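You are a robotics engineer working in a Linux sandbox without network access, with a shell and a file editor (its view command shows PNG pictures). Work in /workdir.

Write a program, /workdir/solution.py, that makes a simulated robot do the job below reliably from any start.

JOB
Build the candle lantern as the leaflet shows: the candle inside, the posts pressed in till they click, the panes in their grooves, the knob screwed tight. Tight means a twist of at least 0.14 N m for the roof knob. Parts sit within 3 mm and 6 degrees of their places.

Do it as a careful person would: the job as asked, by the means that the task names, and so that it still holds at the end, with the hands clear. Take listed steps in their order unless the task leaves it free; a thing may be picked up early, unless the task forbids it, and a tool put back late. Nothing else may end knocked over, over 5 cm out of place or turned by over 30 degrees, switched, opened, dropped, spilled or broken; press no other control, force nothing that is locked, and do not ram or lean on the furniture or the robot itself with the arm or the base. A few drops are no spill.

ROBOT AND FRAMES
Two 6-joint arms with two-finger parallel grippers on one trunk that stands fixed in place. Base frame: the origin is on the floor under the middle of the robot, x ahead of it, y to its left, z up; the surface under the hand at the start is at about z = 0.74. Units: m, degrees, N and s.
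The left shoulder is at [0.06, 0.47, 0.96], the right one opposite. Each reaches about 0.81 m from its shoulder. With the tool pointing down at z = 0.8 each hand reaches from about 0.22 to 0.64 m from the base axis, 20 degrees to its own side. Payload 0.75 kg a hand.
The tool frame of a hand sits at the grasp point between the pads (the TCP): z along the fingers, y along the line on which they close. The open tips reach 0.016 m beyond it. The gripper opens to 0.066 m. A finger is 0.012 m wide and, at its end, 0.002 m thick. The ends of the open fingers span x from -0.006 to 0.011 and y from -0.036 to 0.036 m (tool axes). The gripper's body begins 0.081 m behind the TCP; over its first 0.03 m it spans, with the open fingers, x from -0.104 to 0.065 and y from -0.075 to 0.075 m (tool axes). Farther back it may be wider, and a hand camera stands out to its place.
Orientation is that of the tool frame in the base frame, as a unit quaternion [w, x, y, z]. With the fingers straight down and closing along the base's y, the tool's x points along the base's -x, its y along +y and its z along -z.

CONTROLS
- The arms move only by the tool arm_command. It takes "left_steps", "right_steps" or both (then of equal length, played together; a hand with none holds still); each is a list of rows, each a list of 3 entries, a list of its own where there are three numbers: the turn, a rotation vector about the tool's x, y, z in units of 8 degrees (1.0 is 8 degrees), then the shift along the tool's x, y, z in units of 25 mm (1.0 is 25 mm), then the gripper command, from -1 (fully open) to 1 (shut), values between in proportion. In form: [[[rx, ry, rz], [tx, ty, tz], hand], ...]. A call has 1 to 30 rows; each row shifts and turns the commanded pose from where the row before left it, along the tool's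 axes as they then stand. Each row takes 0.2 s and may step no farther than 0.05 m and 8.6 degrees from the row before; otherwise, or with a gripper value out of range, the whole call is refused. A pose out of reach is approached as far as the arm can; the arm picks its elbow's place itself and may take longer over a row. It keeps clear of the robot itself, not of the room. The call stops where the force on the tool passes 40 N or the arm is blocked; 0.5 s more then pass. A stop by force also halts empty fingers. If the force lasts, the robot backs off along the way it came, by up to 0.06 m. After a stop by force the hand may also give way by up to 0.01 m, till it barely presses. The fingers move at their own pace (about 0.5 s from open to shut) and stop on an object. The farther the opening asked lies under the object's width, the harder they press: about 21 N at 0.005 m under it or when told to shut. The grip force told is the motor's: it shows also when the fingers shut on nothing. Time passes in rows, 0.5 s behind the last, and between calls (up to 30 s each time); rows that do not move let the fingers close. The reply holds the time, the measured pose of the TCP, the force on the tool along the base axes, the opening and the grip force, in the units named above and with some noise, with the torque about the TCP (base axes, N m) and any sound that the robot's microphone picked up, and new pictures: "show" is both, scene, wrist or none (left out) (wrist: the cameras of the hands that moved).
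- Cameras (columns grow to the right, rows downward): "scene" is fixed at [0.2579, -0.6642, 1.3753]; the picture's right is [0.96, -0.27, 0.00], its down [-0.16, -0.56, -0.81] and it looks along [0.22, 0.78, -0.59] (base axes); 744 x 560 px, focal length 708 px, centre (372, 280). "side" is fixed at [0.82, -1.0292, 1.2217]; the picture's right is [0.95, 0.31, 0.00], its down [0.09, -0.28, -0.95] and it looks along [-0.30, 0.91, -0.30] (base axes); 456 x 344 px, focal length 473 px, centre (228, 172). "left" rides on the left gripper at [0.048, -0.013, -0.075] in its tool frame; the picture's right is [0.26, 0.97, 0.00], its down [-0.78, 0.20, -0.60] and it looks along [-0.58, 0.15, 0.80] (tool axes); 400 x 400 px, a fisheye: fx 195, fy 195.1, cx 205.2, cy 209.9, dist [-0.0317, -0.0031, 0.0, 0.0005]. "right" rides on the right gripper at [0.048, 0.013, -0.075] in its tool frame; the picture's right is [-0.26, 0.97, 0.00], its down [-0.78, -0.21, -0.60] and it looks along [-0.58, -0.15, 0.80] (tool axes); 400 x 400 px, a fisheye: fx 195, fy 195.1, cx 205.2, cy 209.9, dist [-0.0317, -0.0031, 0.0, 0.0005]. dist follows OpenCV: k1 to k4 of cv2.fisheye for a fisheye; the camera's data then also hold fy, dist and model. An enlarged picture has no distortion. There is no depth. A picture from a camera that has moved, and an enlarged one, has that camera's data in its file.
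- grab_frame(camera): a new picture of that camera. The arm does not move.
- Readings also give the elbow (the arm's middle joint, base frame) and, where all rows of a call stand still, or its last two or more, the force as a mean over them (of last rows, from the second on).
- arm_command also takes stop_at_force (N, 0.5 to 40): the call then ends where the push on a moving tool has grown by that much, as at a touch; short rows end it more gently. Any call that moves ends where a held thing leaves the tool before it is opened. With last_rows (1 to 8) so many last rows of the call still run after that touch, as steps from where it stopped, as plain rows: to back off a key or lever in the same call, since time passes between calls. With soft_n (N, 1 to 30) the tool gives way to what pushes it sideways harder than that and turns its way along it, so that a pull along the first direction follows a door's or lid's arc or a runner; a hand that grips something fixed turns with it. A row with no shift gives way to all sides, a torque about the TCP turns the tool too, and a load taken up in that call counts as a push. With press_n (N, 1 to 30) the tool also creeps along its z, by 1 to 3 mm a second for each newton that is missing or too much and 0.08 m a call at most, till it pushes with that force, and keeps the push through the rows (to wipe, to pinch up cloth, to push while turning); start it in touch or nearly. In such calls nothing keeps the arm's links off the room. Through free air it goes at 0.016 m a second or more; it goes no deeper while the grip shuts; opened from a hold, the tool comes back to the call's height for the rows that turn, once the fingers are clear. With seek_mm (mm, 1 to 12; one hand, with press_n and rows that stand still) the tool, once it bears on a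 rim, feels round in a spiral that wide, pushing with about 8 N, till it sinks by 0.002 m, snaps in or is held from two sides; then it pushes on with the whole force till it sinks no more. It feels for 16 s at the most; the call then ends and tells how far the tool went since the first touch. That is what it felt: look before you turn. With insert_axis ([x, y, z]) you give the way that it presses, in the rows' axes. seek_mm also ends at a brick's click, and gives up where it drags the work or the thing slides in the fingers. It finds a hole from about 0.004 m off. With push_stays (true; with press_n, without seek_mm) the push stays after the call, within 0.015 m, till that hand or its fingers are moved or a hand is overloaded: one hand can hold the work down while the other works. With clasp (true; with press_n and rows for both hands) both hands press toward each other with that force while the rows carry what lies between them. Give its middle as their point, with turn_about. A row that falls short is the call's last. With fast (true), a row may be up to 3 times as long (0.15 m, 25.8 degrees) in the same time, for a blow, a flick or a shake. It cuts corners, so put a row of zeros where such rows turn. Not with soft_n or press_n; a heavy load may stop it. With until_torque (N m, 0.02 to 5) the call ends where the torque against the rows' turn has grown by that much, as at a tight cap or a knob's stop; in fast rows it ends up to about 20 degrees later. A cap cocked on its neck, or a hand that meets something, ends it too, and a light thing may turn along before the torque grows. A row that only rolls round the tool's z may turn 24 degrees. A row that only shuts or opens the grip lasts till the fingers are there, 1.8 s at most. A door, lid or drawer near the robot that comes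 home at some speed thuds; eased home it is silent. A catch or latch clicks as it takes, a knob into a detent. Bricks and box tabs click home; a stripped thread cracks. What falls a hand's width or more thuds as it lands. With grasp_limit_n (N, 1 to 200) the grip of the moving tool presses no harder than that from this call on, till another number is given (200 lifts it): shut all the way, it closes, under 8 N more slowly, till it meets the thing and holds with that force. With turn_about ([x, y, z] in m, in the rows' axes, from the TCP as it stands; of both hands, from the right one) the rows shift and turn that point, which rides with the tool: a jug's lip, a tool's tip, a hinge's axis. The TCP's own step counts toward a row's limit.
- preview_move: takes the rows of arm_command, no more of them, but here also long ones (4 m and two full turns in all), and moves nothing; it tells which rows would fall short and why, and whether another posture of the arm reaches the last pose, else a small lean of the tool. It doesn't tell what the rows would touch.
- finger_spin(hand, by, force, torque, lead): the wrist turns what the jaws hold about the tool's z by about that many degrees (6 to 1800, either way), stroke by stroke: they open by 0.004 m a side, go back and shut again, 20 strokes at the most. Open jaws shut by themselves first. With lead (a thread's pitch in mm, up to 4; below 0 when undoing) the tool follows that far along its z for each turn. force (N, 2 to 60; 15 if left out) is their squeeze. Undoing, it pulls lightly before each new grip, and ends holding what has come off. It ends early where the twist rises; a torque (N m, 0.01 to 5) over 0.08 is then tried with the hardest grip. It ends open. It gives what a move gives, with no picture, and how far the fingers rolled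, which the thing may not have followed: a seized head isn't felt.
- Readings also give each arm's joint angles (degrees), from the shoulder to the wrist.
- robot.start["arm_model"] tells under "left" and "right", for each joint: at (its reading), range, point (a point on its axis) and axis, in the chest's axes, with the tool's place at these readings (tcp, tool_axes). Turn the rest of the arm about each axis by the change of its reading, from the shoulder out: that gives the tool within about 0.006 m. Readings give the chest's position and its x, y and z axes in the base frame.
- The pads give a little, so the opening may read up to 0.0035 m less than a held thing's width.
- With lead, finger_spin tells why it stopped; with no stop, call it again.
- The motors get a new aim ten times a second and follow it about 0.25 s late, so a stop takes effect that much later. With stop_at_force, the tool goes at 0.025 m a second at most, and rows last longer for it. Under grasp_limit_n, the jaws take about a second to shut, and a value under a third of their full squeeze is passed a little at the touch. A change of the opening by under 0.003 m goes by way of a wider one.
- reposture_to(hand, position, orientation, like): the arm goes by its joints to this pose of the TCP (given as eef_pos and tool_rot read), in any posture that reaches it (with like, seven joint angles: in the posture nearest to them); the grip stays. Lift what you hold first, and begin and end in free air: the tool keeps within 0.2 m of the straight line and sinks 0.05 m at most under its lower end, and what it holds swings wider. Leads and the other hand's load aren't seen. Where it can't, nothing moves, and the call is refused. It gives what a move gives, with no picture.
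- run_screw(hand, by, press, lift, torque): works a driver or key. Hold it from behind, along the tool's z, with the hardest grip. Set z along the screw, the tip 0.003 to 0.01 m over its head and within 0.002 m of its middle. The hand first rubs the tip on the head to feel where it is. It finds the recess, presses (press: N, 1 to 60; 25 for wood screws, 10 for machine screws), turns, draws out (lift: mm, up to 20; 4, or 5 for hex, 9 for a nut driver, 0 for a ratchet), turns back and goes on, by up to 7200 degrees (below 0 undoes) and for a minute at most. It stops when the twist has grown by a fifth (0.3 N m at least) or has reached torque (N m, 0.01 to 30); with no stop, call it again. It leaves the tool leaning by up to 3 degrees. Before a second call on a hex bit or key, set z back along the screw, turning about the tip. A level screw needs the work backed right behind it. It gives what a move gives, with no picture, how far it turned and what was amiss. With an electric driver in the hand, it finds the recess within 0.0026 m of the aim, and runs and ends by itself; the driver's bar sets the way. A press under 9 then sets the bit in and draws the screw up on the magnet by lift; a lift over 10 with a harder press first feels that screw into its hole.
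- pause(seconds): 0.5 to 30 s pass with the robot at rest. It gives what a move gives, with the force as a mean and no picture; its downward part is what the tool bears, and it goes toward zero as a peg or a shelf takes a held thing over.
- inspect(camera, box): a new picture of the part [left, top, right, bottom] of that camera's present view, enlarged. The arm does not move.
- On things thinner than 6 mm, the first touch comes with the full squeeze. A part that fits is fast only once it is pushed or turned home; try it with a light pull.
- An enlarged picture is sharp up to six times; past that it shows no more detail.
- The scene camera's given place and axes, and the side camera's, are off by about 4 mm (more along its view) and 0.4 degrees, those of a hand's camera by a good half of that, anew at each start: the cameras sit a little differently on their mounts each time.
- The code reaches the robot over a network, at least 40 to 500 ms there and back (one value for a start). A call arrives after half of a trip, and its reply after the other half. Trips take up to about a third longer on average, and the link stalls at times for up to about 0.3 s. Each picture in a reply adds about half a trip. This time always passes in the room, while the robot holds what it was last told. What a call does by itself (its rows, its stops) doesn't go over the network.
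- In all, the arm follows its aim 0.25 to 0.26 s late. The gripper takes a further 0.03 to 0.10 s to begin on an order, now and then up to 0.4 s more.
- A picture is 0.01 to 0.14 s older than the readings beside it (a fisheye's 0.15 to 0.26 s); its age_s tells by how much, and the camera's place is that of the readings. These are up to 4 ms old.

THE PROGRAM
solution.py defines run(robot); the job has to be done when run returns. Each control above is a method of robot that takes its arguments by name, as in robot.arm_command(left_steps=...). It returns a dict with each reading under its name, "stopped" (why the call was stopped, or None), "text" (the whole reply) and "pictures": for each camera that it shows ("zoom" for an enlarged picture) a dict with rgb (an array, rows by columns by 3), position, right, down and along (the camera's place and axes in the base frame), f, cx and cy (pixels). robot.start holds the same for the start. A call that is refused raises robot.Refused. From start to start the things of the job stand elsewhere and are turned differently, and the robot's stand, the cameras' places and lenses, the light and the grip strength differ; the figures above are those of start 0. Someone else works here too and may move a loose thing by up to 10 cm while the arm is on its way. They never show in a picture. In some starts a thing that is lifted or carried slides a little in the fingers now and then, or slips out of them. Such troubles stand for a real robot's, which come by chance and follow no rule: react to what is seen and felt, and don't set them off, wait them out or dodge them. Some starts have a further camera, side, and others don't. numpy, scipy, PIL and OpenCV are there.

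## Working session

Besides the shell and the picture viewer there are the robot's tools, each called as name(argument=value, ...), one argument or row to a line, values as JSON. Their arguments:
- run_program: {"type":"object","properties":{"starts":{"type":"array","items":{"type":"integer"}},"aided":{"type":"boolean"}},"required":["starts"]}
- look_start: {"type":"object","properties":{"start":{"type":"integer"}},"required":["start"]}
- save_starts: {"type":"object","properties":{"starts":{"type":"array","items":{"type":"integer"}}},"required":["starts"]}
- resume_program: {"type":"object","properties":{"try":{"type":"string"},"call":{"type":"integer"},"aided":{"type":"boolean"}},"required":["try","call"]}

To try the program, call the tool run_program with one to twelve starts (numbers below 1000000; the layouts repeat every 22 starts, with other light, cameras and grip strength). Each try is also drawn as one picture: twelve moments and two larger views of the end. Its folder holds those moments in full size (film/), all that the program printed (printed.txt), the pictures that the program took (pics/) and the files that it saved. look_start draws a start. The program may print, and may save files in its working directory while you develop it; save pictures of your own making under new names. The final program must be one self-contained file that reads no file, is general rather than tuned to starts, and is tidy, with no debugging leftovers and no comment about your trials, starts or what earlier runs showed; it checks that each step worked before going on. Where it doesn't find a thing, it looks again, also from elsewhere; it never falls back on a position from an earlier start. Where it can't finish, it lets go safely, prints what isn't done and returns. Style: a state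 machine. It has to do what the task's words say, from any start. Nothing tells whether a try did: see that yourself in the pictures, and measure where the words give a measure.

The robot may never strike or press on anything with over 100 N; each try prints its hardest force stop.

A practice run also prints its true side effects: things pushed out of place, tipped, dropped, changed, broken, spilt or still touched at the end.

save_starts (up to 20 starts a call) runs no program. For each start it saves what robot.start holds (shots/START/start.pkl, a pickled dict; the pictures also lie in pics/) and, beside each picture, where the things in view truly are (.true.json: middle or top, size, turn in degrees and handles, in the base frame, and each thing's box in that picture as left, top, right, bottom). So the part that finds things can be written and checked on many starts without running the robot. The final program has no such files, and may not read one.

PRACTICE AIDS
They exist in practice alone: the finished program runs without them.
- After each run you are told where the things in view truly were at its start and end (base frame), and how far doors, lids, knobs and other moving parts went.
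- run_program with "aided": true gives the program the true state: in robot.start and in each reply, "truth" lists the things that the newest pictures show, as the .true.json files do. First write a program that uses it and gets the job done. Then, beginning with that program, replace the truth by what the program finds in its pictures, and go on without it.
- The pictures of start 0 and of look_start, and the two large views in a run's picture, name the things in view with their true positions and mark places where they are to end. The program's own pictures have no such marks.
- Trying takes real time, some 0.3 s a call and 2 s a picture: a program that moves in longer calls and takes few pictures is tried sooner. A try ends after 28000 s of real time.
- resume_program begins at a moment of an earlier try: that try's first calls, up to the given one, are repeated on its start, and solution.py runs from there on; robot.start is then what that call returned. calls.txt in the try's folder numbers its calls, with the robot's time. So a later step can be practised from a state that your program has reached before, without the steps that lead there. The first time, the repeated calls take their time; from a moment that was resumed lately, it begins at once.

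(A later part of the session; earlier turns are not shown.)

```bash
cd /workdir && cat src/30_vision.py src/50_world.py src/55_find.py
```

```text
# ---------------------------------------------------------------- pictures and edge fitting

EDGE_TRUST = 0.5
WIDTHS = np.array([0.6, 0.45, 0.35])


class View:
    """A picture with its lens; T is the camera's pose (x right, y down, z along the view)."""

    def __init__(self, data):
        self.rgb = np.ascontiguousarray(data["rgb"])
        self.height, self.width = self.rgb.shape[:2]
        self.f = np.array([data["f"], data.get("fy", data["f"])])
        self.centre = np.array([data["cx"], data["cy"]]) - 0.5
        self.dist = data.get("dist") if data.get("model") == "fisheye" else None
        axes = np.array([data["right"], data["down"], data["along"]], float).T
        self.T = pose(data["position"], Rotation.from_matrix(axes).as_matrix())
        self.tone = cv2.GaussianBlur(np.sqrt(self.rgb.astype(np.float32) + 12) * 16, (0, 0), 0.7)
        self.blockers = []
        self.owner = self.q = None
        self._slopes = {}

    def _bent(self, theta):
        k, t2 = self.dist, theta * theta
        return theta * (1 + t2 * (k[0] + t2 * (k[1] + t2 * (k[2] + t2 * k[3]))))

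    def pixels(self, local):
        """Pixels of points given in the camera's frame."""
        if self.dist is None:
            return local[..., :2] / np.maximum(local[..., 2:], 1e-4) * self.f + self.centre
        r = np.maximum(np.hypot(local[..., :1], local[..., 1:2]), 1e-9)
        return local[..., :2] / r * self._bent(np.arctan2(r, local[..., 2:])) * self.f + self.centre

    def project(self, points):
        return self.pixels(apply(inv(self.T), points))

    def shows(self, pixels, margin=4):
        ok = ((pixels > margin) & (pixels < (self.width - 1 - margin, self.height - 1 - margin))).all(axis=-1)
        if self.dist is not None:
            ok &= np.linalg.norm(pixels - self.centre, axis=-1) < 0.49 * self.width
        return ok

    def box(self, points):
        """A box of the picture's proportions, within the picture, round those points."""
        pixels, size = self.project(points), np.array([self.width, self.height])
        share = np.clip(((pixels.max(0) - pixels.min(0) + 16) / size).max(), 1 / 6, 0.95 if self.dist is None else 0.7)
        corner = np.clip((pixels.max(0) + pixels.min(0) - share * size) / 2, 0, (1 - share) * size)
        return [int(a) for a in np.r_[corner, corner + share * size]]

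    def slopes(self, blur):
        """The colour gradient's structure tensor (xx, xy, yy) at that blur."""
        if blur not in self._slopes:
            smooth = cv2.GaussianBlur(self.tone, (0, 0), blur)
            gx, gy = (cv2.Sobel(smooth, cv2.CV_32F, *d) * (0.125 * math.hypot(blur, 1)) for d in ((1, 0), (0, 1)))
            self._slopes[blur] = np.dstack([(gx * gx).sum(2), (gx * gy).sum(2), (gy * gy).sum(2)])
        return self._slopes[blur]


class Outline:
    """The edge points of some bodies that a view shows, in the frame of the group that they form."""

    def __init__(self, view, group, T, others=(), margin=0.0):
        eye = view.T[:3, 3]
        placed = [(shape, T @ local) for shape, local in group]
        columns = []
        for k, (shape, local) in enumerate(group):
            points, tangents, weights, ids = shape.samples(apply(inv(T @ local), eye))
            columns.append((apply(local, points), tangents @ local[:3, :3].T, weights, ids + 10000 * k))
        self.view = view
        self.points, self.tangents, self.weights, self.ids = (np.concatenate(c) for c in zip(*columns))
        world = apply(T, self.points)
        keep = view.shows(view.project(world)) & (apply(inv(view.T), world)[:, 2] > 0.01)
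        for k, (shape, where) in enumerate(placed + [body for body in others if not body[0].clear] + view.blockers):
            back = inv(where)
            keep[keep] = ~shape.hides(apply(back, world[keep]), apply(back, eye), margin * (k >= len(placed)))
        self._keep(keep)
        self.lay(T)
        self._keep(self.stretch > 0.2 * view.f[0] / np.linalg.norm(apply(T, self.points) - eye, axis=1))
        self.lay(T)

    def _keep(self, keep):
        self.points, self.tangents, self.weights, self.ids = (
            a[keep] for a in (self.points, self.tangents, self.weights, self.ids))

    def __len__(self):
        return len(self.points)

    def at(self, T):
        return self.view.project(apply(T, self.points))

    def lay(self, T):
        self.pixels = self.at(T)
        along = self.view.project(apply(T, self.points + self.tangents * 1e-4)) - self.pixels
        self.stretch = np.linalg.norm(along, axis=1) / 1e-4
        self.along = along / np.maximum(self.stretch, 1e-9)[:, None] / 1e-4
        self.normals = self.along[:, ::-1] * (1, -1)

    def crowding(self, limit=2.5):
        """True where another edge runs alongside within so many pixels, so that the two blur together."""
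        pairs = cKDTree(self.pixels).query_pairs(10, output_type="ndarray")
        a, b = pairs.T
        close = ((self.ids[a] != self.ids[b]) & (np.abs((self.along[a] * self.along[b]).sum(1)) > 0.95)
                 & (np.abs(((self.pixels[a] - self.pixels[b]) * self.normals[a]).sum(1)) < limit))
        crowded = np.zeros(len(self), bool)
        crowded[a[close]] = crowded[b[close]] = True
        return crowded

    def scores(self, poses, blur):
        """How well the picture's edges match the outline at each of the poses, from 0 to 1."""
        if len(self) < 5:
            return np.zeros(len(poses))
        every = slice(None, None, 1 + len(self) // 260)
        local = inv(self.view.T) @ np.asarray(poses)
        pixels = self.view.pixels(self.points[every] @ local[:, :3, :3].transpose(0, 2, 1) + local[:, None, :3, 3])
        u = np.clip(np.rint(pixels[..., 0]).astype(int), 0, self.view.width - 1)
        v = np.clip(np.rint(pixels[..., 1]).astype(int), 0, self.view.height - 1)
        s = self.view.slopes(blur)[v, u]
        nx, ny = self.normals[every].T
        across = np.maximum(s[..., 0] * nx * nx + 2 * s[..., 1] * nx * ny + s[..., 2] * ny * ny, 0)
        total = s[..., 0] + s[..., 2] + 1e-6
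        size = np.sqrt(across)
        return (size / (size + 6) * (across / total) ** 3) @ self.weights[every] / self.weights[every].sum()

    def find_edges(self, reach, floor=2.0):
        """For each point, the offsets along its normal and the strengths of the clearest edges nearby."""
        steps = np.arange(-reach - 1.5, reach + 1.6, 0.5)
        line = self.pixels[:, None] + steps[:, None] * self.normals[:, None]
        profile = 0
        for side in (-1.5, 0, 1.5):
            grid = (line + side * self.along[:, None]).astype(np.float32)
            profile = profile + cv2.remap(self.view.tone, grid, None, cv2.INTER_CUBIC,
                                          borderMode=cv2.BORDER_REPLICATE) / 3
        slope = np.linalg.norm(profile[:, 2:] - profile[:, :-2], axis=2)
        before, here, after = slope[:, :-2], slope[:, 1:-1], slope[:, 2:]
        peak = (here >= before) & (here > after) & (here > floor)
        offsets = steps[2:-2] + 0.25 * (after - before) / np.maximum(2 * here - before - after, 1e-6)
        strengths = np.where(peak, here, 0)
        best = np.argsort(-strengths, axis=1)[:, :4]
        return np.take_along_axis(offsets, best, 1), np.take_along_axis(strengths, best, 1)


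class Evidence:
    """The picture's edges near an outline, and the step toward them that they ask of the group."""

    def __init__(self, outline, reach):
        self.outline = outline
        self.weights = outline.weights * np.where(outline.crowding(), 0.3, 1.0)
        self.offsets, self.strengths = outline.find_edges(reach)

    def weigh(self, T, width):
        """Gives the information, the pull, and the weight of the points that lie on an edge."""
        o = self.outline
        camera = inv(o.view.T) @ T
        local = apply(camera, o.points)
        now = o.view.pixels(local)
        across = np.stack([((o.view.pixels(local + axis * 1e-5) - now) * o.normals).sum(1) / 1e-5
                           for axis in camera[:3, :3].T], axis=1)
        J = np.hstack([across, np.cross(o.points, across)])
        misses = self.offsets - ((now - o.pixels) * o.normals).sum(1)[:, None]
        likely = self.strengths / (self.strengths + 8) * np.exp(-0.5 * (misses / width) ** 2)
        share = likely / (likely.sum(1, keepdims=True) + 0.06) * self.weights[:, None] * EDGE_TRUST
        hits = self.weights @ ((np.abs(misses) < 1.0) & (self.strengths > 0)).any(1)
        return J.T @ (J * share.sum(1)[:, None]), J.T @ (share * misses).sum(1), hits


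class Fit:
    """A fitted pose, the number of outline points in view, the share of them on edges, and how clear these are."""

    def __init__(self, T, count=0, support=0.0, match=0.0):
        self.T, self.count, self.support, self.match = T, count, support, match


def refine(views, group, T, spread, others=(), reaches=(6, 4, 2.5, 2), play=(0,) * 6):
    """Fits a rigid group's pose to the edges.

    spread: how far it may lie from T along each of its own axes; play: a step that it may take besides.
    """
    prior, stiffness = T, np.linalg.inv(np.diag(np.square(spread)) + np.outer(play, play))
    for reach in reaches:
        outlines = [Outline(view, group, T, others) for view in views]
        found = [Evidence(outline, reach) for outline in outlines if len(outline) >= 5]
        if not found:
            return Fit(T)
        for width in WIDTHS * reach:
            information, pull, hits = (sum(column) for column in zip(*(e.weigh(T, width) for e in found)))
            T = nudged(T, np.linalg.solve(information + stiffness, pull + stiffness @ gap(T, prior)))
    return Fit(T, sum(len(e.weights) for e in found), hits / sum(e.weights.sum() for e in found),
               mean_scores(outlines, [T], 1)[0])


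def mean_scores(outlines, poses, blur, least=1):
    """The outlines' scores, weighed by their lengths; points short of the least number count as misses."""
    return sum(o.scores(poses, blur) * len(o) for o in outlines) / max(sum(len(o) for o in outlines), least)


def sweep(views, group, T, radius, step, yaws=(0.0,), others=(), blur=1.5):
    """The best match of the outline among level shifts and turns of T, and its score."""
    span = np.arange(-radius, radius + 1e-9, step)
    shifts = np.array([(x, y, 0) for x in span for y in span if math.hypot(x, y) < radius + step / 2])
    best = (-1.0, T)
    for yaw in yaws:
        start = pose(T[:3, 3], rot_z(yaw) @ T[:3, :3])
        poses = np.repeat(start[None], len(shifts), axis=0)
        poses[:, :3, 3] += shifts
        scores = mean_scores([Outline(view, group, start, others) for view in views], poses, blur)
        if scores.max() > best[0]:
            best = (scores.max(), poses[scores.argmax()])
    return best[1], best[0]


# ---------------------------------------------------------------- what is known of the table

LOOSE_KINDS = ("base", "frame", "roof", "post rack", "pane rack", "candle", "socket", "knob")
LEFT_WALL = 0.61
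LEAFLET_FOOT = 0.725
LEAFLET_LEAN = 30 * DEG


class Thing:
    """A part or a rack. It rides with its parent, a thing or an arm, if it has one."""

    def __init__(self, kind, parent=None, at=(0, 0, 0)):
        self.kind, self.shape = kind, SHAPES[kind]
        self.parent, self.local = parent, pose(np.array(at) * MM)
        self.home, self.lost, self.nests = None, parent is None, ()
        self.hauled, self.failures, self.unsure = 0, [], False

    def put(self, T, parent=None):
        self.parent, self.lost = parent, False
        self.local = inv(self._frame()) @ T

    def lose(self, *nests):
        """It has to be looked for, on the table and in these nests: each a holder, or None, and a pose in it."""
        self.put(self.T)
        self.lost, self.nests = True, nests

    def _frame(self):
        if self.parent is None:
            return np.eye(4)
        return self.parent.tool if isinstance(self.parent, Arm) else self.parent.T

    @property
    def T(self):
        return self._frame() @ self.local

    @property
    def root(self):
        return self.parent.root if isinstance(self.parent, Thing) else self


class World:
    """The kit, the large things first, the table's near edge and its clutter. A thing is lost until it is seen."""

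    def __init__(self):
        self.kit = [Thing(kind) for kind in LOOSE_KINDS]
        post_rack, pane_rack = self.one("post rack"), self.one("pane rack")
        self.kit += [Thing("post", post_rack, (sx * RACK_SPAN, sy * RACK_SPAN, RACK_TOP)) for sx, sy in CORNERS]
        self.kit += [Thing("pane", pane_rack, (0, y, SLOT_FLOOR)) for y in SLOTS]
        self.edge = self.clutter = None

    @property
    def things(self):
        return [thing for thing in self.kit if not thing.root.lost]

    def lost(self):
        return [thing for thing in self.kit if thing.lost]

    def all(self, kind):
        return [thing for thing in self.things if thing.kind == kind]

    def one(self, kind):
        return next(thing for thing in self.kit if thing.kind == kind)

    def roots(self):
        return [thing for thing in self.things if thing.parent is None]

    def children(self, parent):
        return [thing for thing in self.kit if thing.parent is parent]

    def members(self, root):
        return [thing for thing in self.kit if thing.root is root]

    def solids(self, without=()):
        return [(thing.shape, thing.T) for thing in self.things if thing not in without]

    def group(self, root, without=None, panes=False):
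        """The shapes that ride rigidly with a thing, and everything else. Panes rattle, so they are mostly left out."""
        members = [thing for thing in self.members(root)
                   if thing is root or (panes or thing.kind != "pane") and thing is not without]
        back = inv(root.T)
        return [(thing.shape, back @ thing.T) for thing in members], self.solids(members)


def place_of(T):
    return np.array([T[0, 3], T[1, 3], yaw_of(T)])


def on_table(place):
    return upright(place[0], place[1], TABLE, place[2])


def box_distances(places, shape, points):
    """How far each of the points lies from the shape's outer box at each place (x, y, yaw)."""
    x, y = (points[:, k] - places[..., k, None] for k in (0, 1))
    c, s = np.cos(places[..., 2, None]), np.sin(places[..., 2, None])
    hx, hy, _ = shape.corners.max(0)
    return np.hypot(np.maximum(np.abs(c * x + s * y) - hx, 0), np.maximum(np.abs(c * y - s * x) - hy, 0))


def clearance(bodies, obstacles):
    """The least distance between two lists of placed shapes, up to 5 cm."""
    least = 0.05
    for shape, T in bodies:
        for other, where in obstacles:
            if norm(apply(T, shape.middle) - apply(where, other.middle)) < shape.radius + other.radius + least:
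                relative = inv(T) @ where
                least = min(least, shape.distance(apply(relative, np.vstack([other.points[::2], other.corners]))),
                            other.distance(apply(inv(relative), np.vstack([shape.points[::2], shape.corners]))))
    return least


def room_clearance(bodies):
    """The least distance of placed shapes from the leaflet's stand, the wall, the table or the robot's own plate."""
    points = np.vstack([apply(T, shape.corners) for shape, T in bodies])
    heights = points[:, 2] - TABLE
    stand = (LEAFLET_FOOT - points[:, 0]) * math.cos(LEAFLET_LEAN) + heights * math.sin(LEAFLET_LEAN)
    plate = clearance(bodies, [(PLATE, np.eye(4))]) - 0.008
    return min(stand.min(), LEFT_WALL - points[:, 1].max(), heights.min(), plate)


def aim_view(view, world):
    """Turns a hand camera's pose till the things' outlines lie roughly on the picture."""
    group = [(thing.shape, inv(view.T) @ thing.T) for thing in world.things if thing.kind != "pane"]
    span = np.arange(-8, 8.1, 0.7) * DEG
    turns = np.array([(x, y, z) for x in span for y in span for z in np.arange(-6, 6.1, 2) * DEG])
    poses = np.repeat(view.T[None], len(turns), axis=0)
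    poses[:, :3, :3] = view.T[:3, :3] @ Rotation.from_rotvec(turns).as_matrix()
    start = poses[Outline(view, group, view.T).scores(poses, 2).argmax()]
    fit = refine([view], group, start, np.r_[[10 * MM] * 3, [3 * DEG] * 3], reaches=(6, 6, 4, 3))
    view.T = view.T @ inv(fit.T) @ view.T
    return fit


def flaw_effects(view):
    """How the view's camera shifts and turns along its own axes with each of its owner's flaws."""
    owner = view.owner
    return np.stack([gap(owner.camera_at(view.q), owner.camera_at(view.q, owner.flaws + d))
                     for d in np.eye(len(owner.spread)) * 1e-6], axis=1) / 1e-6


def calibrate(views, world, reaches=(5, 4, 3, 2, 2)):
    """Fits the cameras' flaws and the places of the things on the table to all views at once.

    Returns for each thing the share of its outline that lies on edges, view by view.
    """
    owners = list(dict.fromkeys(view.owner for view in views))
    roots = world.roots()
    spreads = ([owner.spread for owner in owners] + [view.owner.jitter for view in views]
               + [np.array([0.05, 0.05, 0.5])] * len(roots))
    ends = np.cumsum([len(spread) for spread in spreads])
    place = {key: np.arange(end - len(spread), end) for key, spread, end in zip(owners + views + roots, spreads, ends)}
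    stiffness = 1 / np.concatenate(spreads) ** 2
    level = np.eye(6)[:, [0, 1, 5]]
    softness = np.diag(np.r_[[0.2 * MM] * 3, [0.2 * DEG] * 3] ** 2)
    jitters = {view: gap(view.owner.camera_at(view.q), view.T) for view in views}
    supports = {}
    for reach in reaches:
        found = []
        for view in views:
            for root in roots:
                group, others = world.group(root)
                outline = Outline(view, group, root.T, others)
                if len(outline) >= 20:
                    found.append((view, root, Evidence(outline, reach)))
        effects = {view: flaw_effects(view) for view in views}
        for width in WIDTHS * reach:
            H = np.diag(stiffness)
            b = -stiffness * np.concatenate([owner.flaws for owner in owners] + [jitters[view] for view in views]
                                            + [np.zeros(3 * len(roots))])
            supports = {root: [] for root in roots}
            for view, root, evidence in found:
                information, pull, hits = evidence.weigh(root.T, width)
                supports[root].append(hits / evidence.weights.sum())
                soften = np.linalg.inv(np.eye(6) + information @ softness) * min(1.0, supports[root][-1] / 0.7) ** 4
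                seen = -adjoint(inv(root.T) @ view.T)
                J = np.hstack([seen @ effects[view], seen, level])
                index = np.r_[place[view.owner], place[view], place[root]]
                H[np.ix_(index, index)] += J.T @ soften @ information @ J
                b[index] += J.T @ soften @ pull
            step = np.linalg.solve(H, b)
            for owner in owners:
                owner.flaws = owner.flaws + step[place[owner]]
            for view in views:
                jitters[view] = jitters[view] + step[place[view]]
                view.T = nudged(view.owner.camera_at(view.q), jitters[view])
            for root in roots:
                root.put(nudged(root.T, level @ step[place[root]]))
    return supports


# ---------------------------------------------------------------- finding things

ON_TABLE = np.r_[0.01, 0.01, 0.3 * MM, 0.1 * DEG, 0.1 * DEG, 6 * DEG]
ASKEW = np.r_[5 * MM, 5 * MM, 5 * MM, 8 * DEG, 8 * DEG, 6 * DEG]
FOLDS = {"base": 4, "frame": 4, "roof": 4, "post rack": 4, "pane rack": 2}
PRESENT, FOUND = 0.36, 0.45
TILE = 0.075
TILES = [(x, y) for x in np.arange(0.27, 0.74, TILE) for y in np.arange(-0.31, 0.40, TILE)]


def alone(thing):
    return [(thing.shape, np.eye(4))]


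def sits(fit, T):
    """Whether the fit shows a part resting level at T."""
    off = gap(T, fit.T)
    return fit.match > PRESENT and max(norm(off[:2]), abs(off[2])) < 4.5 * MM and norm(off[3:5]) < 3.5 * DEG


def seek(views, world, thing, T):
    """The fit of a part that rests at T, or else stands near it, perhaps high or askew."""
    group, others = alone(thing), world.solids([thing])
    fit = refine(views, group, T, ASKEW, others)
    print("  seek", thing.kind, round(fit.match, 2), fit.count, fmt(gap(T, fit.T)))  #D
    if sits(fit, T):
        return Fit(T, fit.count, fit.support, fit.match)
    starts = [sweep(views, group, lifted(T, lift), 0.012, 0.0015, others=others)[0] for lift in (0.0, 0.005)]
    return max([fit] + [refine(views, group, start, ASKEW, others) for start in starts], key=lambda fit: fit.match)


def find(scanned, views, world, thing):
    """Looks for a lost thing on the table and in its nests, and puts it where it shows best."""
    may_lie, options = thing.kind in TOPPLED and world.edge is not None, []
    if thing.kind not in ("post", "pane"):
        for shape in [SHAPES[thing.kind]] + (TOPPLED[thing.kind][:1] if may_lie else []):
            thing.shape = shape
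            options.append((search(scanned, views, world, thing), shape, None, PRESENT if may_lie else FOUND))
    thing.shape = SHAPES[thing.kind]
    for holder, local in thing.nests:
        T = holder.T @ local if holder else local
        if not (holder and holder.root.lost or any(apart(twin.T, T) < 0.01 for twin in world.all(thing.kind))):
            options.append((seek(views, world, thing, T), thing.shape, holder, PRESENT))
    print("  find", thing.kind, [(round(float(fit.match), 2), holder and holder.kind) for fit, _, holder, _ in options])  #D
    options = [(fit, shape, holder) for fit, shape, holder, least in options if fit.match > least]
    if options:
        fit, thing.shape, holder = max(options, key=lambda option: option[0].match)
        thing.unsure = may_lie and holder is None
        if thing.home is None or apart(fit.T, thing.T) > 0.03:
            thing.home = fit.T
        thing.put(fit.T if holder else on_table(place_of(fit.T)), holder)


def wick_score(view, shape, T):
    """How clearly the view shows a wick on a lying candle's top; middling as far as that is hidden."""
    wick, body = [(WICK, shape.stance)], [(shape, T)]
    share = len(Outline(view, wick, T, body)) / max(1, len(Outline(view, wick, T)))
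    print("  wick", round(share, 2), round(sweep([view], wick, T, 0.002, 0.0003, others=body, blur=1)[1], 2))  #D
    return share * sweep([view], wick, T, 0.002, 0.0003, others=body, blur=1)[1] + (1 - share) * 0.25


def find_stance(views, world, thing):
    """Finds out from close views whether a round part stands or lies, and which way."""
    others, options = world.solids([thing]), []
    for shape in [SHAPES[thing.kind], *TOPPLED[thing.kind]]:
        group = [(shape, np.eye(4))]
        for yaw in np.arange(0, 360, 15) * DEG if 0 < shape.tilt < 3 else [0.0]:
            starts = [sweep([view], group, thing.T, 0.016, 0.001, [yaw], others, 2.5)[0] for view in views]
            fits = [refine([view], group, start, ON_TABLE, others) for view, start in zip(views, starts)]
            score = np.average([fit.support + fit.match for fit in fits], weights=[1 + fit.count for fit in fits])
            options.append((score, shape, max(fits, key=lambda fit: fit.support * fit.count)))
        print("  stance", round(shape.tilt / DEG), max((round(float(s), 2), round(yaw_of(f.T) / DEG)) for s, o, f in options if o is shape))  #D
    score, shape, fit = max(options, key=lambda option: option[0])
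    if score < 0.9:
        thing.lose()
        raise Trouble(f"the {thing.kind} cannot be made out on the table")
    thing.shape, thing.unsure = shape, False
    ways = [on_table(place_of(fit.T) + (0, 0, half)) for half in (0, math.pi)]
    lying_candle = thing.kind == "candle" and shape.tilt
    thing.put(max(ways, key=lambda T: sum(wick_score(view, shape, T) for view in views)) if lying_candle else ways[0])


def fair_share(group):
    """How many points of a group's outline must be in view for a match to be trusted."""
    return 0.3 * sum(len(shape.points) for shape, _ in group)


def candidates(views, world, thing):
    """For each tile of the table, the free place where the thing matches the pictures best; the best first."""
    group, _ = world.group(thing, panes=True)
    if thing.kind in FOLDS:
        step, blur, yaws = 0.005, 2.5, np.arange(0, 360 / FOLDS[thing.kind], 9) * DEG
    else:
        step, blur, yaws = 0.003, 1.5, np.arange(0, 360, 24) * DEG if thing.shape.tilt else [0.0]
    span = np.arange(step / 2, TILE, step) - TILE / 2
    found, berth = [], thing.shape.corners.max(0)[:2].min() - 0.012
    for tile in TILES:
        spots = np.array([(x, y) for x in span for y in span]) + tile
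        for other in world.roots():
            spots = spots[box_distances(place_of(other.T), other.shape, spots) > berth]
        best = (0.0, None)
        for yaw in yaws if len(spots) else ():
            T = on_table((*tile, yaw))
            poses = np.repeat(T[None], len(spots), axis=0)
            poses[:, :2, 3] = spots
            scores = mean_scores([Outline(view, group, T) for view in views], poses, blur, fair_share(group))
            best = max(best, (scores.max(), poses[scores.argmax()]), key=lambda entry: entry[0])
        found += [best] if best[0] > 0 else []
    return [T for _, T in sorted(found, key=lambda entry: -entry[0])]


def search(scanned, views, world, thing):
    """The best fit in all the views of those places for a lost thing that the scanned views suggest.

    Edges on the rim of a known thing do not count, and a place near where it was last seen counts for more.
    """
    group, others = world.group(thing, panes=True)
    yaws = np.arange(-4, 5, 4) * DEG if thing.kind in FOLDS or thing.shape.tilt else [0.0]
    fits = []
    for T in candidates(scanned, world, thing)[:12]:
        T, _ = sweep(scanned, group, T, 0.006, 0.0015, yaws)
        fit = refine(views, group, T, ON_TABLE, others, reaches=(3, 2))
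        outlines = [Outline(view, group, fit.T, others, 4 * MM) for view in views]
        least = max(fair_share(group), 0.4 * sum(len(Outline(view, group, fit.T)) for view in views))
        if clearance([(thing.shape, fit.T)], others) > -3 * MM:
            near = thing.home is not None and apart(fit.T, thing.T) < 0.13
            fits.append(Fit(fit.T, fit.count, fit.support, mean_scores(outlines, [fit.T], 1, least)[0] + 0.06 * near))
    fits.sort(key=lambda fit: -fit.match)  #D
    if fits: print("  search", thing.kind, "%.2f/%.2f" % (fits[0].match, max([0] + [f.match for f in fits if apart(f.T, fits[0].T) > 0.015])), show(fits[0].T))  #D
    return max(fits, key=lambda fit: fit.match, default=Fit(thing.T))


def near_edge(views, world):
    """The x of the table's near edge."""
    line = Shape()
    line.line((0, -250, 0), (0, 350, 0))
    xs = np.arange(0.17, min(thing.T[0, 3] for thing in world.roots()), 0.001)
    scores = []
    for part in np.array_split(xs, 8):
        poses = [on_table((x, 0, 0)) for x in part]
        outlines = [Outline(view, [(line, np.eye(4))], poses[len(poses) // 2], world.solids()) for view in views]
        scores += list(mean_scores(outlines, poses, 1))
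    print("  edge", xs[np.argmax(scores)].round(3), np.round(np.max(scores), 2), np.round(np.max(np.array(scores)[np.abs(xs - xs[np.argmax(scores)]) > 0.008]), 2))  #D
    return float(xs[np.argmax(scores)])


def find_clutter(views, world):
    """Points of the table that are covered by something other than the kit: most views show them in a strange tint."""
    xs, ys = np.arange(world.edge + 0.01, 0.7, 0.01), np.arange(-0.34, 0.54, 0.01)
    points = np.array([(x, y, TABLE) for x in xs for y in ys])
    seen, strange = np.zeros((2, len(points)))
    for view in views:
        pixels = view.project(points)
        shown = view.shows(pixels) & (apply(inv(view.T), points)[:, 2] > 0.01)
        for shape, T in world.solids() + view.blockers:
            shown[shown] = ~shape.hides(apply(inv(T), points[shown]), apply(inv(T), view.T[:3, 3]), 4 * MM)
        if shown.sum() > 100:
            u, v = np.rint(pixels[shown]).astype(int).T
            tints = view.tone[v, u] / view.tone[v, u].sum(1, keepdims=True)
            strange[shown] += np.linalg.norm(tints - np.median(tints, axis=0), axis=1) > 0.05
            seen += shown
    return points[(seen >= 2) & (strange > 0.6 * seen), :2]
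```

```bash
cd /workdir && cat src/20_shapes.py; ls runs/049_*/; cat dev/ds2.py dev/ds3.py
```

```text
# ---------------------------------------------------------------- the parts' shapes

class Shape:
    """Edges, round flanks and convex solids of a part. Given in mm, kept in m; z is up from its seat."""

    def __init__(self, spacing=3.0, clear=False):
        self.spacing, self.clear = spacing, clear
        self.corners = np.zeros((0, 3))
        self.points = np.zeros((0, 3))
        self.tangents = np.zeros((0, 3))
        self.weights = np.zeros(0)
        self.ids = np.zeros(0, int)
        self.flanks = []
        self.solids = []
        self.middle, self.radius = np.zeros(3), 0.0
        self.tilt, self.stance = 0.0, np.eye(4)

    def _edge(self, points, tangents, weight):
        self.ids = np.r_[self.ids, np.full(len(points), len(self.ids))]
        self.points = np.vstack([self.points, points * MM])
        self.tangents = np.vstack([self.tangents, tangents])
        self.weights = np.r_[self.weights, np.full(len(points), weight)]

    def line(self, a, b, weight=1.0, trim=1.0, spacing=None):
        a, b = np.array(a, float), np.array(b, float)
        length = norm(b - a)
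        count = max(2, round((length - 2 * trim) / (spacing or self.spacing)) + 1)
        along = np.linspace(trim, length - trim, count)[:, None]
        self._edge(a + unit(b - a) * along, np.tile(unit(b - a), (count, 1)), weight)

    def rectangle(self, hx, hy, z, at=(0, 0), **how):
        corners = [(at[0] + sx * hx, at[1] + sy * hy, z) for sx, sy in CORNERS]
        for k in range(4):
            self.line(corners[k - 1], corners[k], **how)

    def circle(self, radius, z, at=(0, 0), weight=1.0):
        count = max(12, round(2 * math.pi * radius / self.spacing))
        a = np.arange(count) * 2 * math.pi / count
        self._edge(np.c_[at[0] + radius * np.cos(a), at[1] + radius * np.sin(a), np.full(count, z)],
                   np.c_[-np.sin(a), np.cos(a), np.zeros(count)], weight)

    def flank(self, radius, low, high, at=(0, 0), weight=1.0):
        heights = np.linspace(low, high, max(3, round((high - low) / self.spacing) + 1))
        self.flanks.append((np.array(at) * MM, radius * MM, heights * MM, weight))

    def hull(self, corners):
        corners = np.array(corners, float) * MM
        self.solids.append(np.unique(ConvexHull(corners).equations.round(7), axis=0))
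        self.corners = np.vstack([self.corners, corners])
        self.middle = (self.corners.min(0) + self.corners.max(0)) / 2
        self.radius = np.linalg.norm(self.corners - self.middle, axis=1).max()

    def block(self, hx, hy, low, high, at=(0, 0)):
        self.hull([(at[0] + sx * hx, at[1] + sy * hy, z) for sx, sy in CORNERS for z in (low, high)])

    def drum(self, radius, low, high):
        self.hull([(radius * math.cos(a), radius * math.sin(a), z)
                   for a in np.arange(12) * math.pi / 6 for z in (low, high)])

    def toppled(self, tilt):
        """The same part leaning by tilt toward x, with its middle over the origin and its lowest point at z = 0."""
        other, R = copy.copy(self), rot_y(tilt)
        other.tilt, other.stance = tilt, pose(-R @ self.middle * (1, 1, 0) - UP * (self.corners @ R[2]).min(), R)
        other.points, other.corners = apply(other.stance, self.points), apply(other.stance, self.corners)
        other.middle, other.tangents = apply(other.stance, self.middle), self.tangents @ R.T
        other.solids = [planes @ inv(other.stance) for planes in self.solids]
        return other

    def samples(self, eye):
        """Edge points with tangents, weights and edge numbers; round flanks as seen from eye."""
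        parts = [(self.points, self.tangents, self.weights, self.ids)]
        for k, (at, radius, heights, weight) in enumerate(self.flanks):
            d = apply(inv(self.stance), eye)[:2] - at
            if norm(d) > 1.05 * radius:
                for side in (-1, 1):
                    a = math.atan2(d[1], d[0]) + side * math.acos(radius / norm(d))
                    xy = at + radius * np.array([math.cos(a), math.sin(a)])
                    n = len(heights)
                    points = apply(self.stance, np.c_[np.tile(xy, (n, 1)), heights])
                    tangents = np.tile(self.stance[:3, 2], (n, 1))
                    parts.append((points, tangents, np.full(n, weight), np.full(n, -4 * k - side - 2)))
        return [np.concatenate(column) for column in zip(*parts)]

    def hides(self, points, eye, margin=0.0):
        """Which points lie behind one of the solids, swollen by the margin, seen from eye."""
        hidden = np.zeros(len(points), bool)
        rays = eye - points
        share = np.clip(((self.middle - points) * rays).sum(1) / (rays * rays).sum(1), 0, 1)
        if not (np.linalg.norm(points + share[:, None] * rays - self.middle, axis=1) < self.radius + margin).any():
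            return hidden
        for planes in self.solids:
            depth = points @ planes[:, :3].T + planes[:, 3] + 0.15 * MM - margin
            rate = rays @ planes[:, :3].T
            rate[np.abs(rate) < 1e-12] = 1e-12
            t = -depth / rate
            enter = np.where(rate < 0, t, 0).max(axis=1)
            leave = np.where(rate > 0, t, 1).min(axis=1)
            hidden |= np.maximum(enter, 0) < np.minimum(leave, 1)
        return hidden

    def distance(self, points):
        """How near the nearest of the points comes to the solids, at the least."""
        if not len(points):
            return 1.0
        return min((points @ planes[:, :3].T + planes[:, 3]).max(axis=1).min() for planes in self.solids)


CORNERS = ((1, 1), (-1, 1), (-1, -1), (1, -1))
POST_SPAN = 44.0
BASE_TOP = 24.0
RECESS_DEPTH = 4.0
SOCKET_FLOOR = 3.0
POST_TOP = 102.0
TENON = 12.0
FRAME_TOP = 12.0
SPIGOT = 7.0
CHIMNEY_TOP = 55.0
STUD_TOP = 64.0
THREAD = 6.0
RACK_SPAN = 30.0
RACK_TOP = 20.0
SLOTS = (-60.0, -20.0, 20.0, 60.0)
SLOT_FLOOR = 6.0


def base_shape():
    s = Shape(4.0)
    s.rectangle(66, 66, BASE_TOP, trim=7)
    s.rectangle(66, 66, 0, trim=7, weight=0.4)
    s.circle(23.7, BASE_TOP)
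    for sx, sy in CORNERS:
        s.rectangle(5.3, 5.3, BASE_TOP, (sx * POST_SPAN, sy * POST_SPAN), trim=2, spacing=2)
    s.block(66, 62, 0, BASE_TOP)
    s.block(62, 66, 0, BASE_TOP)
    return s


def socket_shape():
    s = Shape(2.5)
    s.circle(23, 16)
    s.circle(21.4, 16, weight=0.5)
    s.circle(23, 0.3, weight=0.7)
    s.flank(23, 2, 14)
    s.drum(23.3, 0, 15.6)
    return s


def candle_shape():
    s = Shape(2.5)
    s.circle(18, 62, weight=0.7)
    s.circle(19.5, 60.6, weight=0.5)
    s.circle(19.5, 1, weight=0.7)
    s.flank(19.5, 4, 58)
    s.drum(19.7, 0, 60.6)
    return s


def wick_shape():
    s = Shape(0.7)
    s.flank(0.8, 63.5, 68)
    return s


def post_shape():
    s = Shape(4.0)
    for sx, sy in CORNERS:
        s.line((9 * sx, 9 * sy, 0), (9 * sx, 9 * sy, POST_TOP), trim=3)
        s.block(3.4, 3.4, 0, POST_TOP, (5.6 * sx, 5.6 * sy))
        for a, b in ((9, 2.2), (2.2, 9)):
            s.line((a * sx, b * sy, 0), (a * sx, b * sy, POST_TOP - 8), trim=3)
        for z, inner in ((0, 2.2), (POST_TOP, 3.4)):
            s.line((9 * sx, inner * sy, z), (9 * sx, 9 * sy, z), spacing=1.5)
            s.line((inner * sx, 9 * sy, z), (9 * sx, 9 * sy, z), spacing=1.5)
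    s.block(5, 5, 0, POST_TOP)
    s.flank(3, POST_TOP + 1.5, POST_TOP + 6.5)
    return s


def pane_shape():
    """The pane stands along x; y is through the glass."""
    s = Shape(2.0, clear=True)
    corners = [(38.5, 0), (38.5, 100), (-38.5, 100), (-38.5, 0)]
    for (x0, z0), (x1, z1) in zip(corners, corners[1:] + corners[:1]):
        s.line((x0, -1.5, z0), (x0, 1.5, z0), trim=0.8, spacing=0.35)
        for y in (-1.5, 1.5):
            s.line((x0, y, z0), (x1, y, z1), trim=1.5)
    s.block(38.5, 1.5, 0, 100)
    return s


def frame_shape():
    s = Shape(3.5)
    for z, weight in ((FRAME_TOP, 1.0), (0, 0.5)):
        s.rectangle(55, 55, z, trim=6, weight=weight)
        s.rectangle(33, 33, z, trim=2, weight=weight)
    for sx, sy in CORNERS:
        s.circle(3.7, FRAME_TOP, (sx * POST_SPAN, sy * POST_SPAN))
    for side in (-44, 44):
        s.block(11, 52, 0, FRAME_TOP, (side, 0))
        s.block(52, 11, 0, FRAME_TOP, (0, side))
    return s


def roof_shape():
    s = Shape(3.5)
    eaves, ridge = SPIGOT + 3.5, 33.5
    s.rectangle(58, 58, eaves, trim=3)
    s.rectangle(58, 58, SPIGOT, trim=3, weight=0.5)
    s.rectangle(19.7, 19.7, ridge, trim=3, weight=0.4)
    for sx, sy in CORNERS:
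        s.line((58 * sx, 58 * sy, eaves), (19.7 * sx, 19.7 * sy, ridge), trim=4, weight=0.6)
    s.circle(16.2, CHIMNEY_TOP - 0.4, weight=0.4)
    s.flank(17, ridge + 2, CHIMNEY_TOP - 3, weight=0.6)
    s.flank(3, CHIMNEY_TOP + 1.5, STUD_TOP - 2)
    s.circle(2.4, STUD_TOP - 0.3, weight=0.4)
    s.hull([(h * sx, h * sy, z) for sx, sy in CORNERS for h, z in ((58, SPIGOT), (58, eaves), (19.7, ridge))])
    s.drum(17, ridge, CHIMNEY_TOP - 1)
    return s


def knob_shape():
    s = Shape(2.0)
    s.circle(13.3, 19.3)
    s.circle(11, 21.9, weight=0.5)
    s.circle(13.3, 9.7)
    s.circle(9, 0.3, weight=0.4)
    s.flank(13.3, 11, 18)
    s.drum(13.5, 9.7, 19.3)
    s.drum(11.2, 18, 21.9)
    s.drum(9, 0, 10)
    return s


def post_rack_shape():
    s = Shape(4.0)
    s.rectangle(52, 52, RACK_TOP, trim=7)
    s.rectangle(52, 52, 0, trim=7, weight=0.5)
    s.block(52, 48, 0, RACK_TOP)
    s.block(48, 52, 0, RACK_TOP)
    return s


def pane_rack_shape():
    """The slots run along x."""
    s = Shape(4.0)
    s.rectangle(52, 78, 24, trim=7)
    s.rectangle(52, 78, 0, trim=7, weight=0.5)
    for y in SLOTS:
        for side in (-2, 2):
            s.line((-40, y + side, 24), (40, y + side, 24), trim=3, weight=0.6, spacing=6)
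    s.block(52, 74, 0, 24)
    s.block(48, 78, 0, 24)
    return s


def finger_shape(side):
    """One finger in the tool's axes, its pad at y = 0."""
    s = Shape()
    rings = ((17, -7, 10, 3), (-42, -14, 25, 24), (-72, -18, 27, 26))
    s.hull([(x, side * y, z) for z, back, front, thick in rings for x in (back, front) for y in (-0.5, thick)])
    s.hull([(x, side * y, z) for x in (15, 33) for y in (2, 23) for z in (-43, -66)])
    return s


def palm_shape():
    """The fingers' rail, the bracket behind it and the wrist, in the tool's axes."""
    s = Shape()
    s.block(29, 76, -97, -73, (3, 0))
    s.block(42, 26, -140, -96, (-66, 0))
    s.block(36, 36, -230, -97)
    return s


def lens_shape(side):
    s = Shape()
    s.block(13, 13, -95, -69, (54, -13 * side))
    return s


def link_shape(length):
    s = Shape()
    s.hull([(x, 35 * sy, 35 * sz) for x in (-45, length + 45) for sy, sz in CORNERS])
    return s


def plate_shape():
    """The plate on which the arms stand, in the base frame."""
    s = Shape(15.0)
    s.line((181, -600, 824), (181, 600, 824))
    s.block(100, 600, 780, 824, (81, 0))
    return s


FINGERS = {side: finger_shape(side) for side in (-1, 1)}
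LENSES = {side: lens_shape(side) for side in (-1, 1)}
PALM = palm_shape()
WICK = wick_shape()
LINK = link_shape(300)
PLATE = plate_shape()
SHAPES = {"base": base_shape(), "socket": socket_shape(), "candle": candle_shape(), "post": post_shape(),
          "pane": pane_shape(), "frame": frame_shape(), "roof": roof_shape(), "knob": knob_shape(),
          "post rack": post_rack_shape(), "pane rack": pane_rack_shape()}
# The other ways in which a round part that has fallen may come to rest.
TOPPLED = {kind: [SHAPES[kind].toppled(tilt * DEG) for tilt in tilts]
           for kind, tilts in {"knob": (90, 61, 180), "candle": (90,)}.items()}
runs/049_start233/:
calls.txt
film
film.png
log.txt
pics
printed.txt
solution.py
state_116.pkl
state_140.pkl
state_171.pkl
state_196.pkl
state_219.pkl
state_244.pkl
state_278.pkl
state_308.pkl
state_340.pkl
state_369.pkl
state_395.pkl
state_422.pkl
state_48.pkl
state_515.pkl
state_67.pkl
state_92.pkl
v001.jpg

runs/049_start240/:
calls.txt
film
film.png
log.txt
pics
printed.txt
solution.py
state_121.pkl
state_123.pkl
state_142.pkl
state_168.pkl
state_192.pkl
state_216.pkl
state_245.pkl
state_268.pkl
state_294.pkl
state_328.pkl
state_356.pkl
state_385.pkl
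state_415.pkl
state_441.pkl
state_47.pkl
state_470.pkl
state_491.pkl
state_595.pkl
state_66.pkl
state_86.pkl
v001.jpg
v002.jpg

runs/049_start241/:
calls.txt
film
film.png
log.txt
pics
printed.txt
solution.py
state_106.pkl
state_157.pkl
state_177.pkl
state_197.pkl
state_218.pkl
state_245.pkl
state_275.pkl
state_298.pkl
state_324.pkl
state_347.pkl
state_361.pkl
state_391.pkl
state_424.pkl
state_458.pkl
state_48.pkl
state_489.pkl
state_518.pkl
state_542.pkl
state_561.pkl
state_66.pkl
state_664.pkl
state_86.pkl
v001.jpg
v002.jpg

runs/049_start243/:
calls.txt
film
film.png
log.txt
pics
printed.txt
solution.py
state_100.pkl
state_124.pkl
state_144.pkl
state_170.pkl
state_223.pkl
state_244.pkl
state_267.pkl
state_296.pkl
state_326.pkl
state_357.pkl
state_390.pkl
state_411.pkl
state_435.pkl
state_454.pkl
state_473.pkl
state_48.pkl
state_567.pkl
state_66.pkl
v001.jpg

runs/049_start245/:
calls.txt
film
film.png
log.txt
pics
printed.txt
solution.py
state_122.pkl
state_146.pkl
state_175.pkl
state_201.pkl
state_229.pkl
state_255.pkl
state_288.pkl
state_322.pkl
state_439.pkl
state_458.pkl
state_479.pkl
state_48.pkl
state_489.pkl
state_508.pkl
state_517.pkl
state_537.pkl
state_546.pkl
state_566.pkl
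state_574.pkl
state_594.pkl
state_631.pkl
state_650.pkl
state_68.pkl
state_686.pkl
state_698.pkl
state_718.pkl
state_740.pkl
state_768.pkl
state_789.pkl
state_886.pkl
state_98.pkl
v001.jpg
v002.jpg
v003.jpg
v004.jpg
v005.jpg
v006.jpg
v007.jpg
v008.jpg
v009.jpg

runs/049_start247/:
calls.txt
film
film.png
log.txt
pics
printed.txt
solution.py
state_123.pkl
state_146.pkl
state_172.pkl
state_198.pkl
state_225.pkl
state_238.pkl
state_265.pkl
state_299.pkl
state_328.pkl
state_356.pkl
state_360.pkl
state_380.pkl
state_404.pkl
state_433.pkl
state_48.pkl
state_535.pkl
state_74.pkl
state_99.pkl
v001.jpg
v002.jpg

runs/049_start248/:
calls.txt
film
film.png
log.txt
pics
printed.txt
solution.py
state_121.pkl
state_147.pkl
state_175.pkl
state_199.pkl
state_222.pkl
state_248.pkl
state_264.pkl
state_296.pkl
state_330.pkl
state_362.pkl
state_389.pkl
state_412.pkl
state_439.pkl
state_457.pkl
state_47.pkl
state_571.pkl
state_62.pkl
state_77.pkl
state_97.pkl
v001.jpg

runs/049_start249/:
calls.txt
film
film.png
log.txt
pics
printed.txt
solution.py
state_113.pkl
state_135.pkl
state_165.pkl
state_195.pkl
state_216.pkl
state_243.pkl
state_260.pkl
state_294.pkl
state_323.pkl
state_356.pkl
state_398.pkl
state_423.pkl
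state_451.pkl
state_472.pkl
state_48.pkl
state_491.pkl
state_596.pkl
state_68.pkl
state_91.pkl
v001.jpg

runs/049_start251/:
calls.txt
film
film.png
log.txt
pics
printed.txt
solution.py
state_120.pkl
state_142.pkl
state_167.pkl
state_188.pkl
state_216.pkl
state_246.pkl
state_270.pkl
state_283.pkl
state_316.pkl
state_350.pkl
state_380.pkl
state_409.pkl
state_448.pkl
state_473.pkl
state_48.pkl
state_573.pkl
state_61.pkl
state_80.pkl
v001.jpg

runs/049_start252/:
calls.txt
film
film.png
log.txt
pics
printed.txt
solution.py
state_127.pkl
state_163.pkl
state_188.pkl
state_211.pkl
state_234.pkl
state_256.pkl
state_278.pkl
state_292.pkl
state_320.pkl
state_350.pkl
state_385.pkl
state_416.pkl
state_445.pkl
state_474.pkl
state_48.pkl
state_490.pkl
state_601.pkl
state_64.pkl
state_81.pkl
state_98.pkl
v001.jpg

runs/049_start253/:
calls.txt
film
film.png
log.txt
pics
printed.txt
solution.py
state_113.pkl
state_136.pkl
state_177.pkl
state_204.pkl
state_229.pkl
state_261.pkl
state_291.pkl
state_323.pkl
state_351.pkl
state_377.pkl
state_403.pkl
state_422.pkl
state_48.pkl
state_518.pkl
state_71.pkl
state_93.pkl
v001.jpg

runs/049_start254/:
calls.txt
film
film.png
log.txt
pics
printed.txt
solution.py
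state_103.pkl
state_128.pkl
state_154.pkl
state_182.pkl
state_210.pkl
state_247.pkl
state_278.pkl
state_308.pkl
state_340.pkl
state_368.pkl
state_400.pkl
state_427.pkl
state_447.pkl
state_48.pkl
state_545.pkl
state_77.pkl
v001.jpg
exec(open('/workdir/dev/h2.py').read().split("if __name__")[0])
DS=pickle.load(open('/workdir/tmp/holds.pkl','rb'))
def setup(e):
    w=state(e['run'],e['state']);arm=w.arms[e['arm']];thing=w.world.kit[e['thing']]
    arm.held,arm.holds=thing,[e['hold']];thing.put(arm.tool@e['hold'],arm)
    return w,arm,thing
def views_of(e,k,arm):
    arm.opening=e['openings'][k];vs=[arm._placed(data(p)) for p in e['checks'][k]];arm.q=vs[0].q
    return vs
exec(open('/workdir/dev/ds2.py').read())
import time,multiprocessing as mp
cv2.setNumThreads(1)
def job(e):
    w,arm,thing=setup(e);rows=[]
    for k in range(len(e['checks'])):
        vs=views_of(e,k,arm);others=w.world.solids([thing]);tool=arm.tool;hold=e['hold'];c=[]
        for dx in (0,-1.2,1.2,-2.4,2.4):
            for dy in (0,-.7,.7):
                f=refine(vs,[(thing.shape,hold)],nudged(tool,np.r_[dx,dy,0,0,0,0]*MM),FIRM_HOLD,others,(8,6,4,2.5,2))
                c.append((f.support,f.match,f.count,gap(tool,f.T)))
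        s=slid_fit(vs,thing.shape,hold,tool,others)
        rows.append((c,(s.support,s.match,s.count,gap(tool,s.T@inv(hold)))))
    return rows
if __name__=='__main__':
    E=[e for e in DS if e['kind']=='pane']
    with mp.Pool(2) as p: R=p.map(job,E,1)
    pickle.dump(R,open('tmp/cands.pkl','wb'))
```

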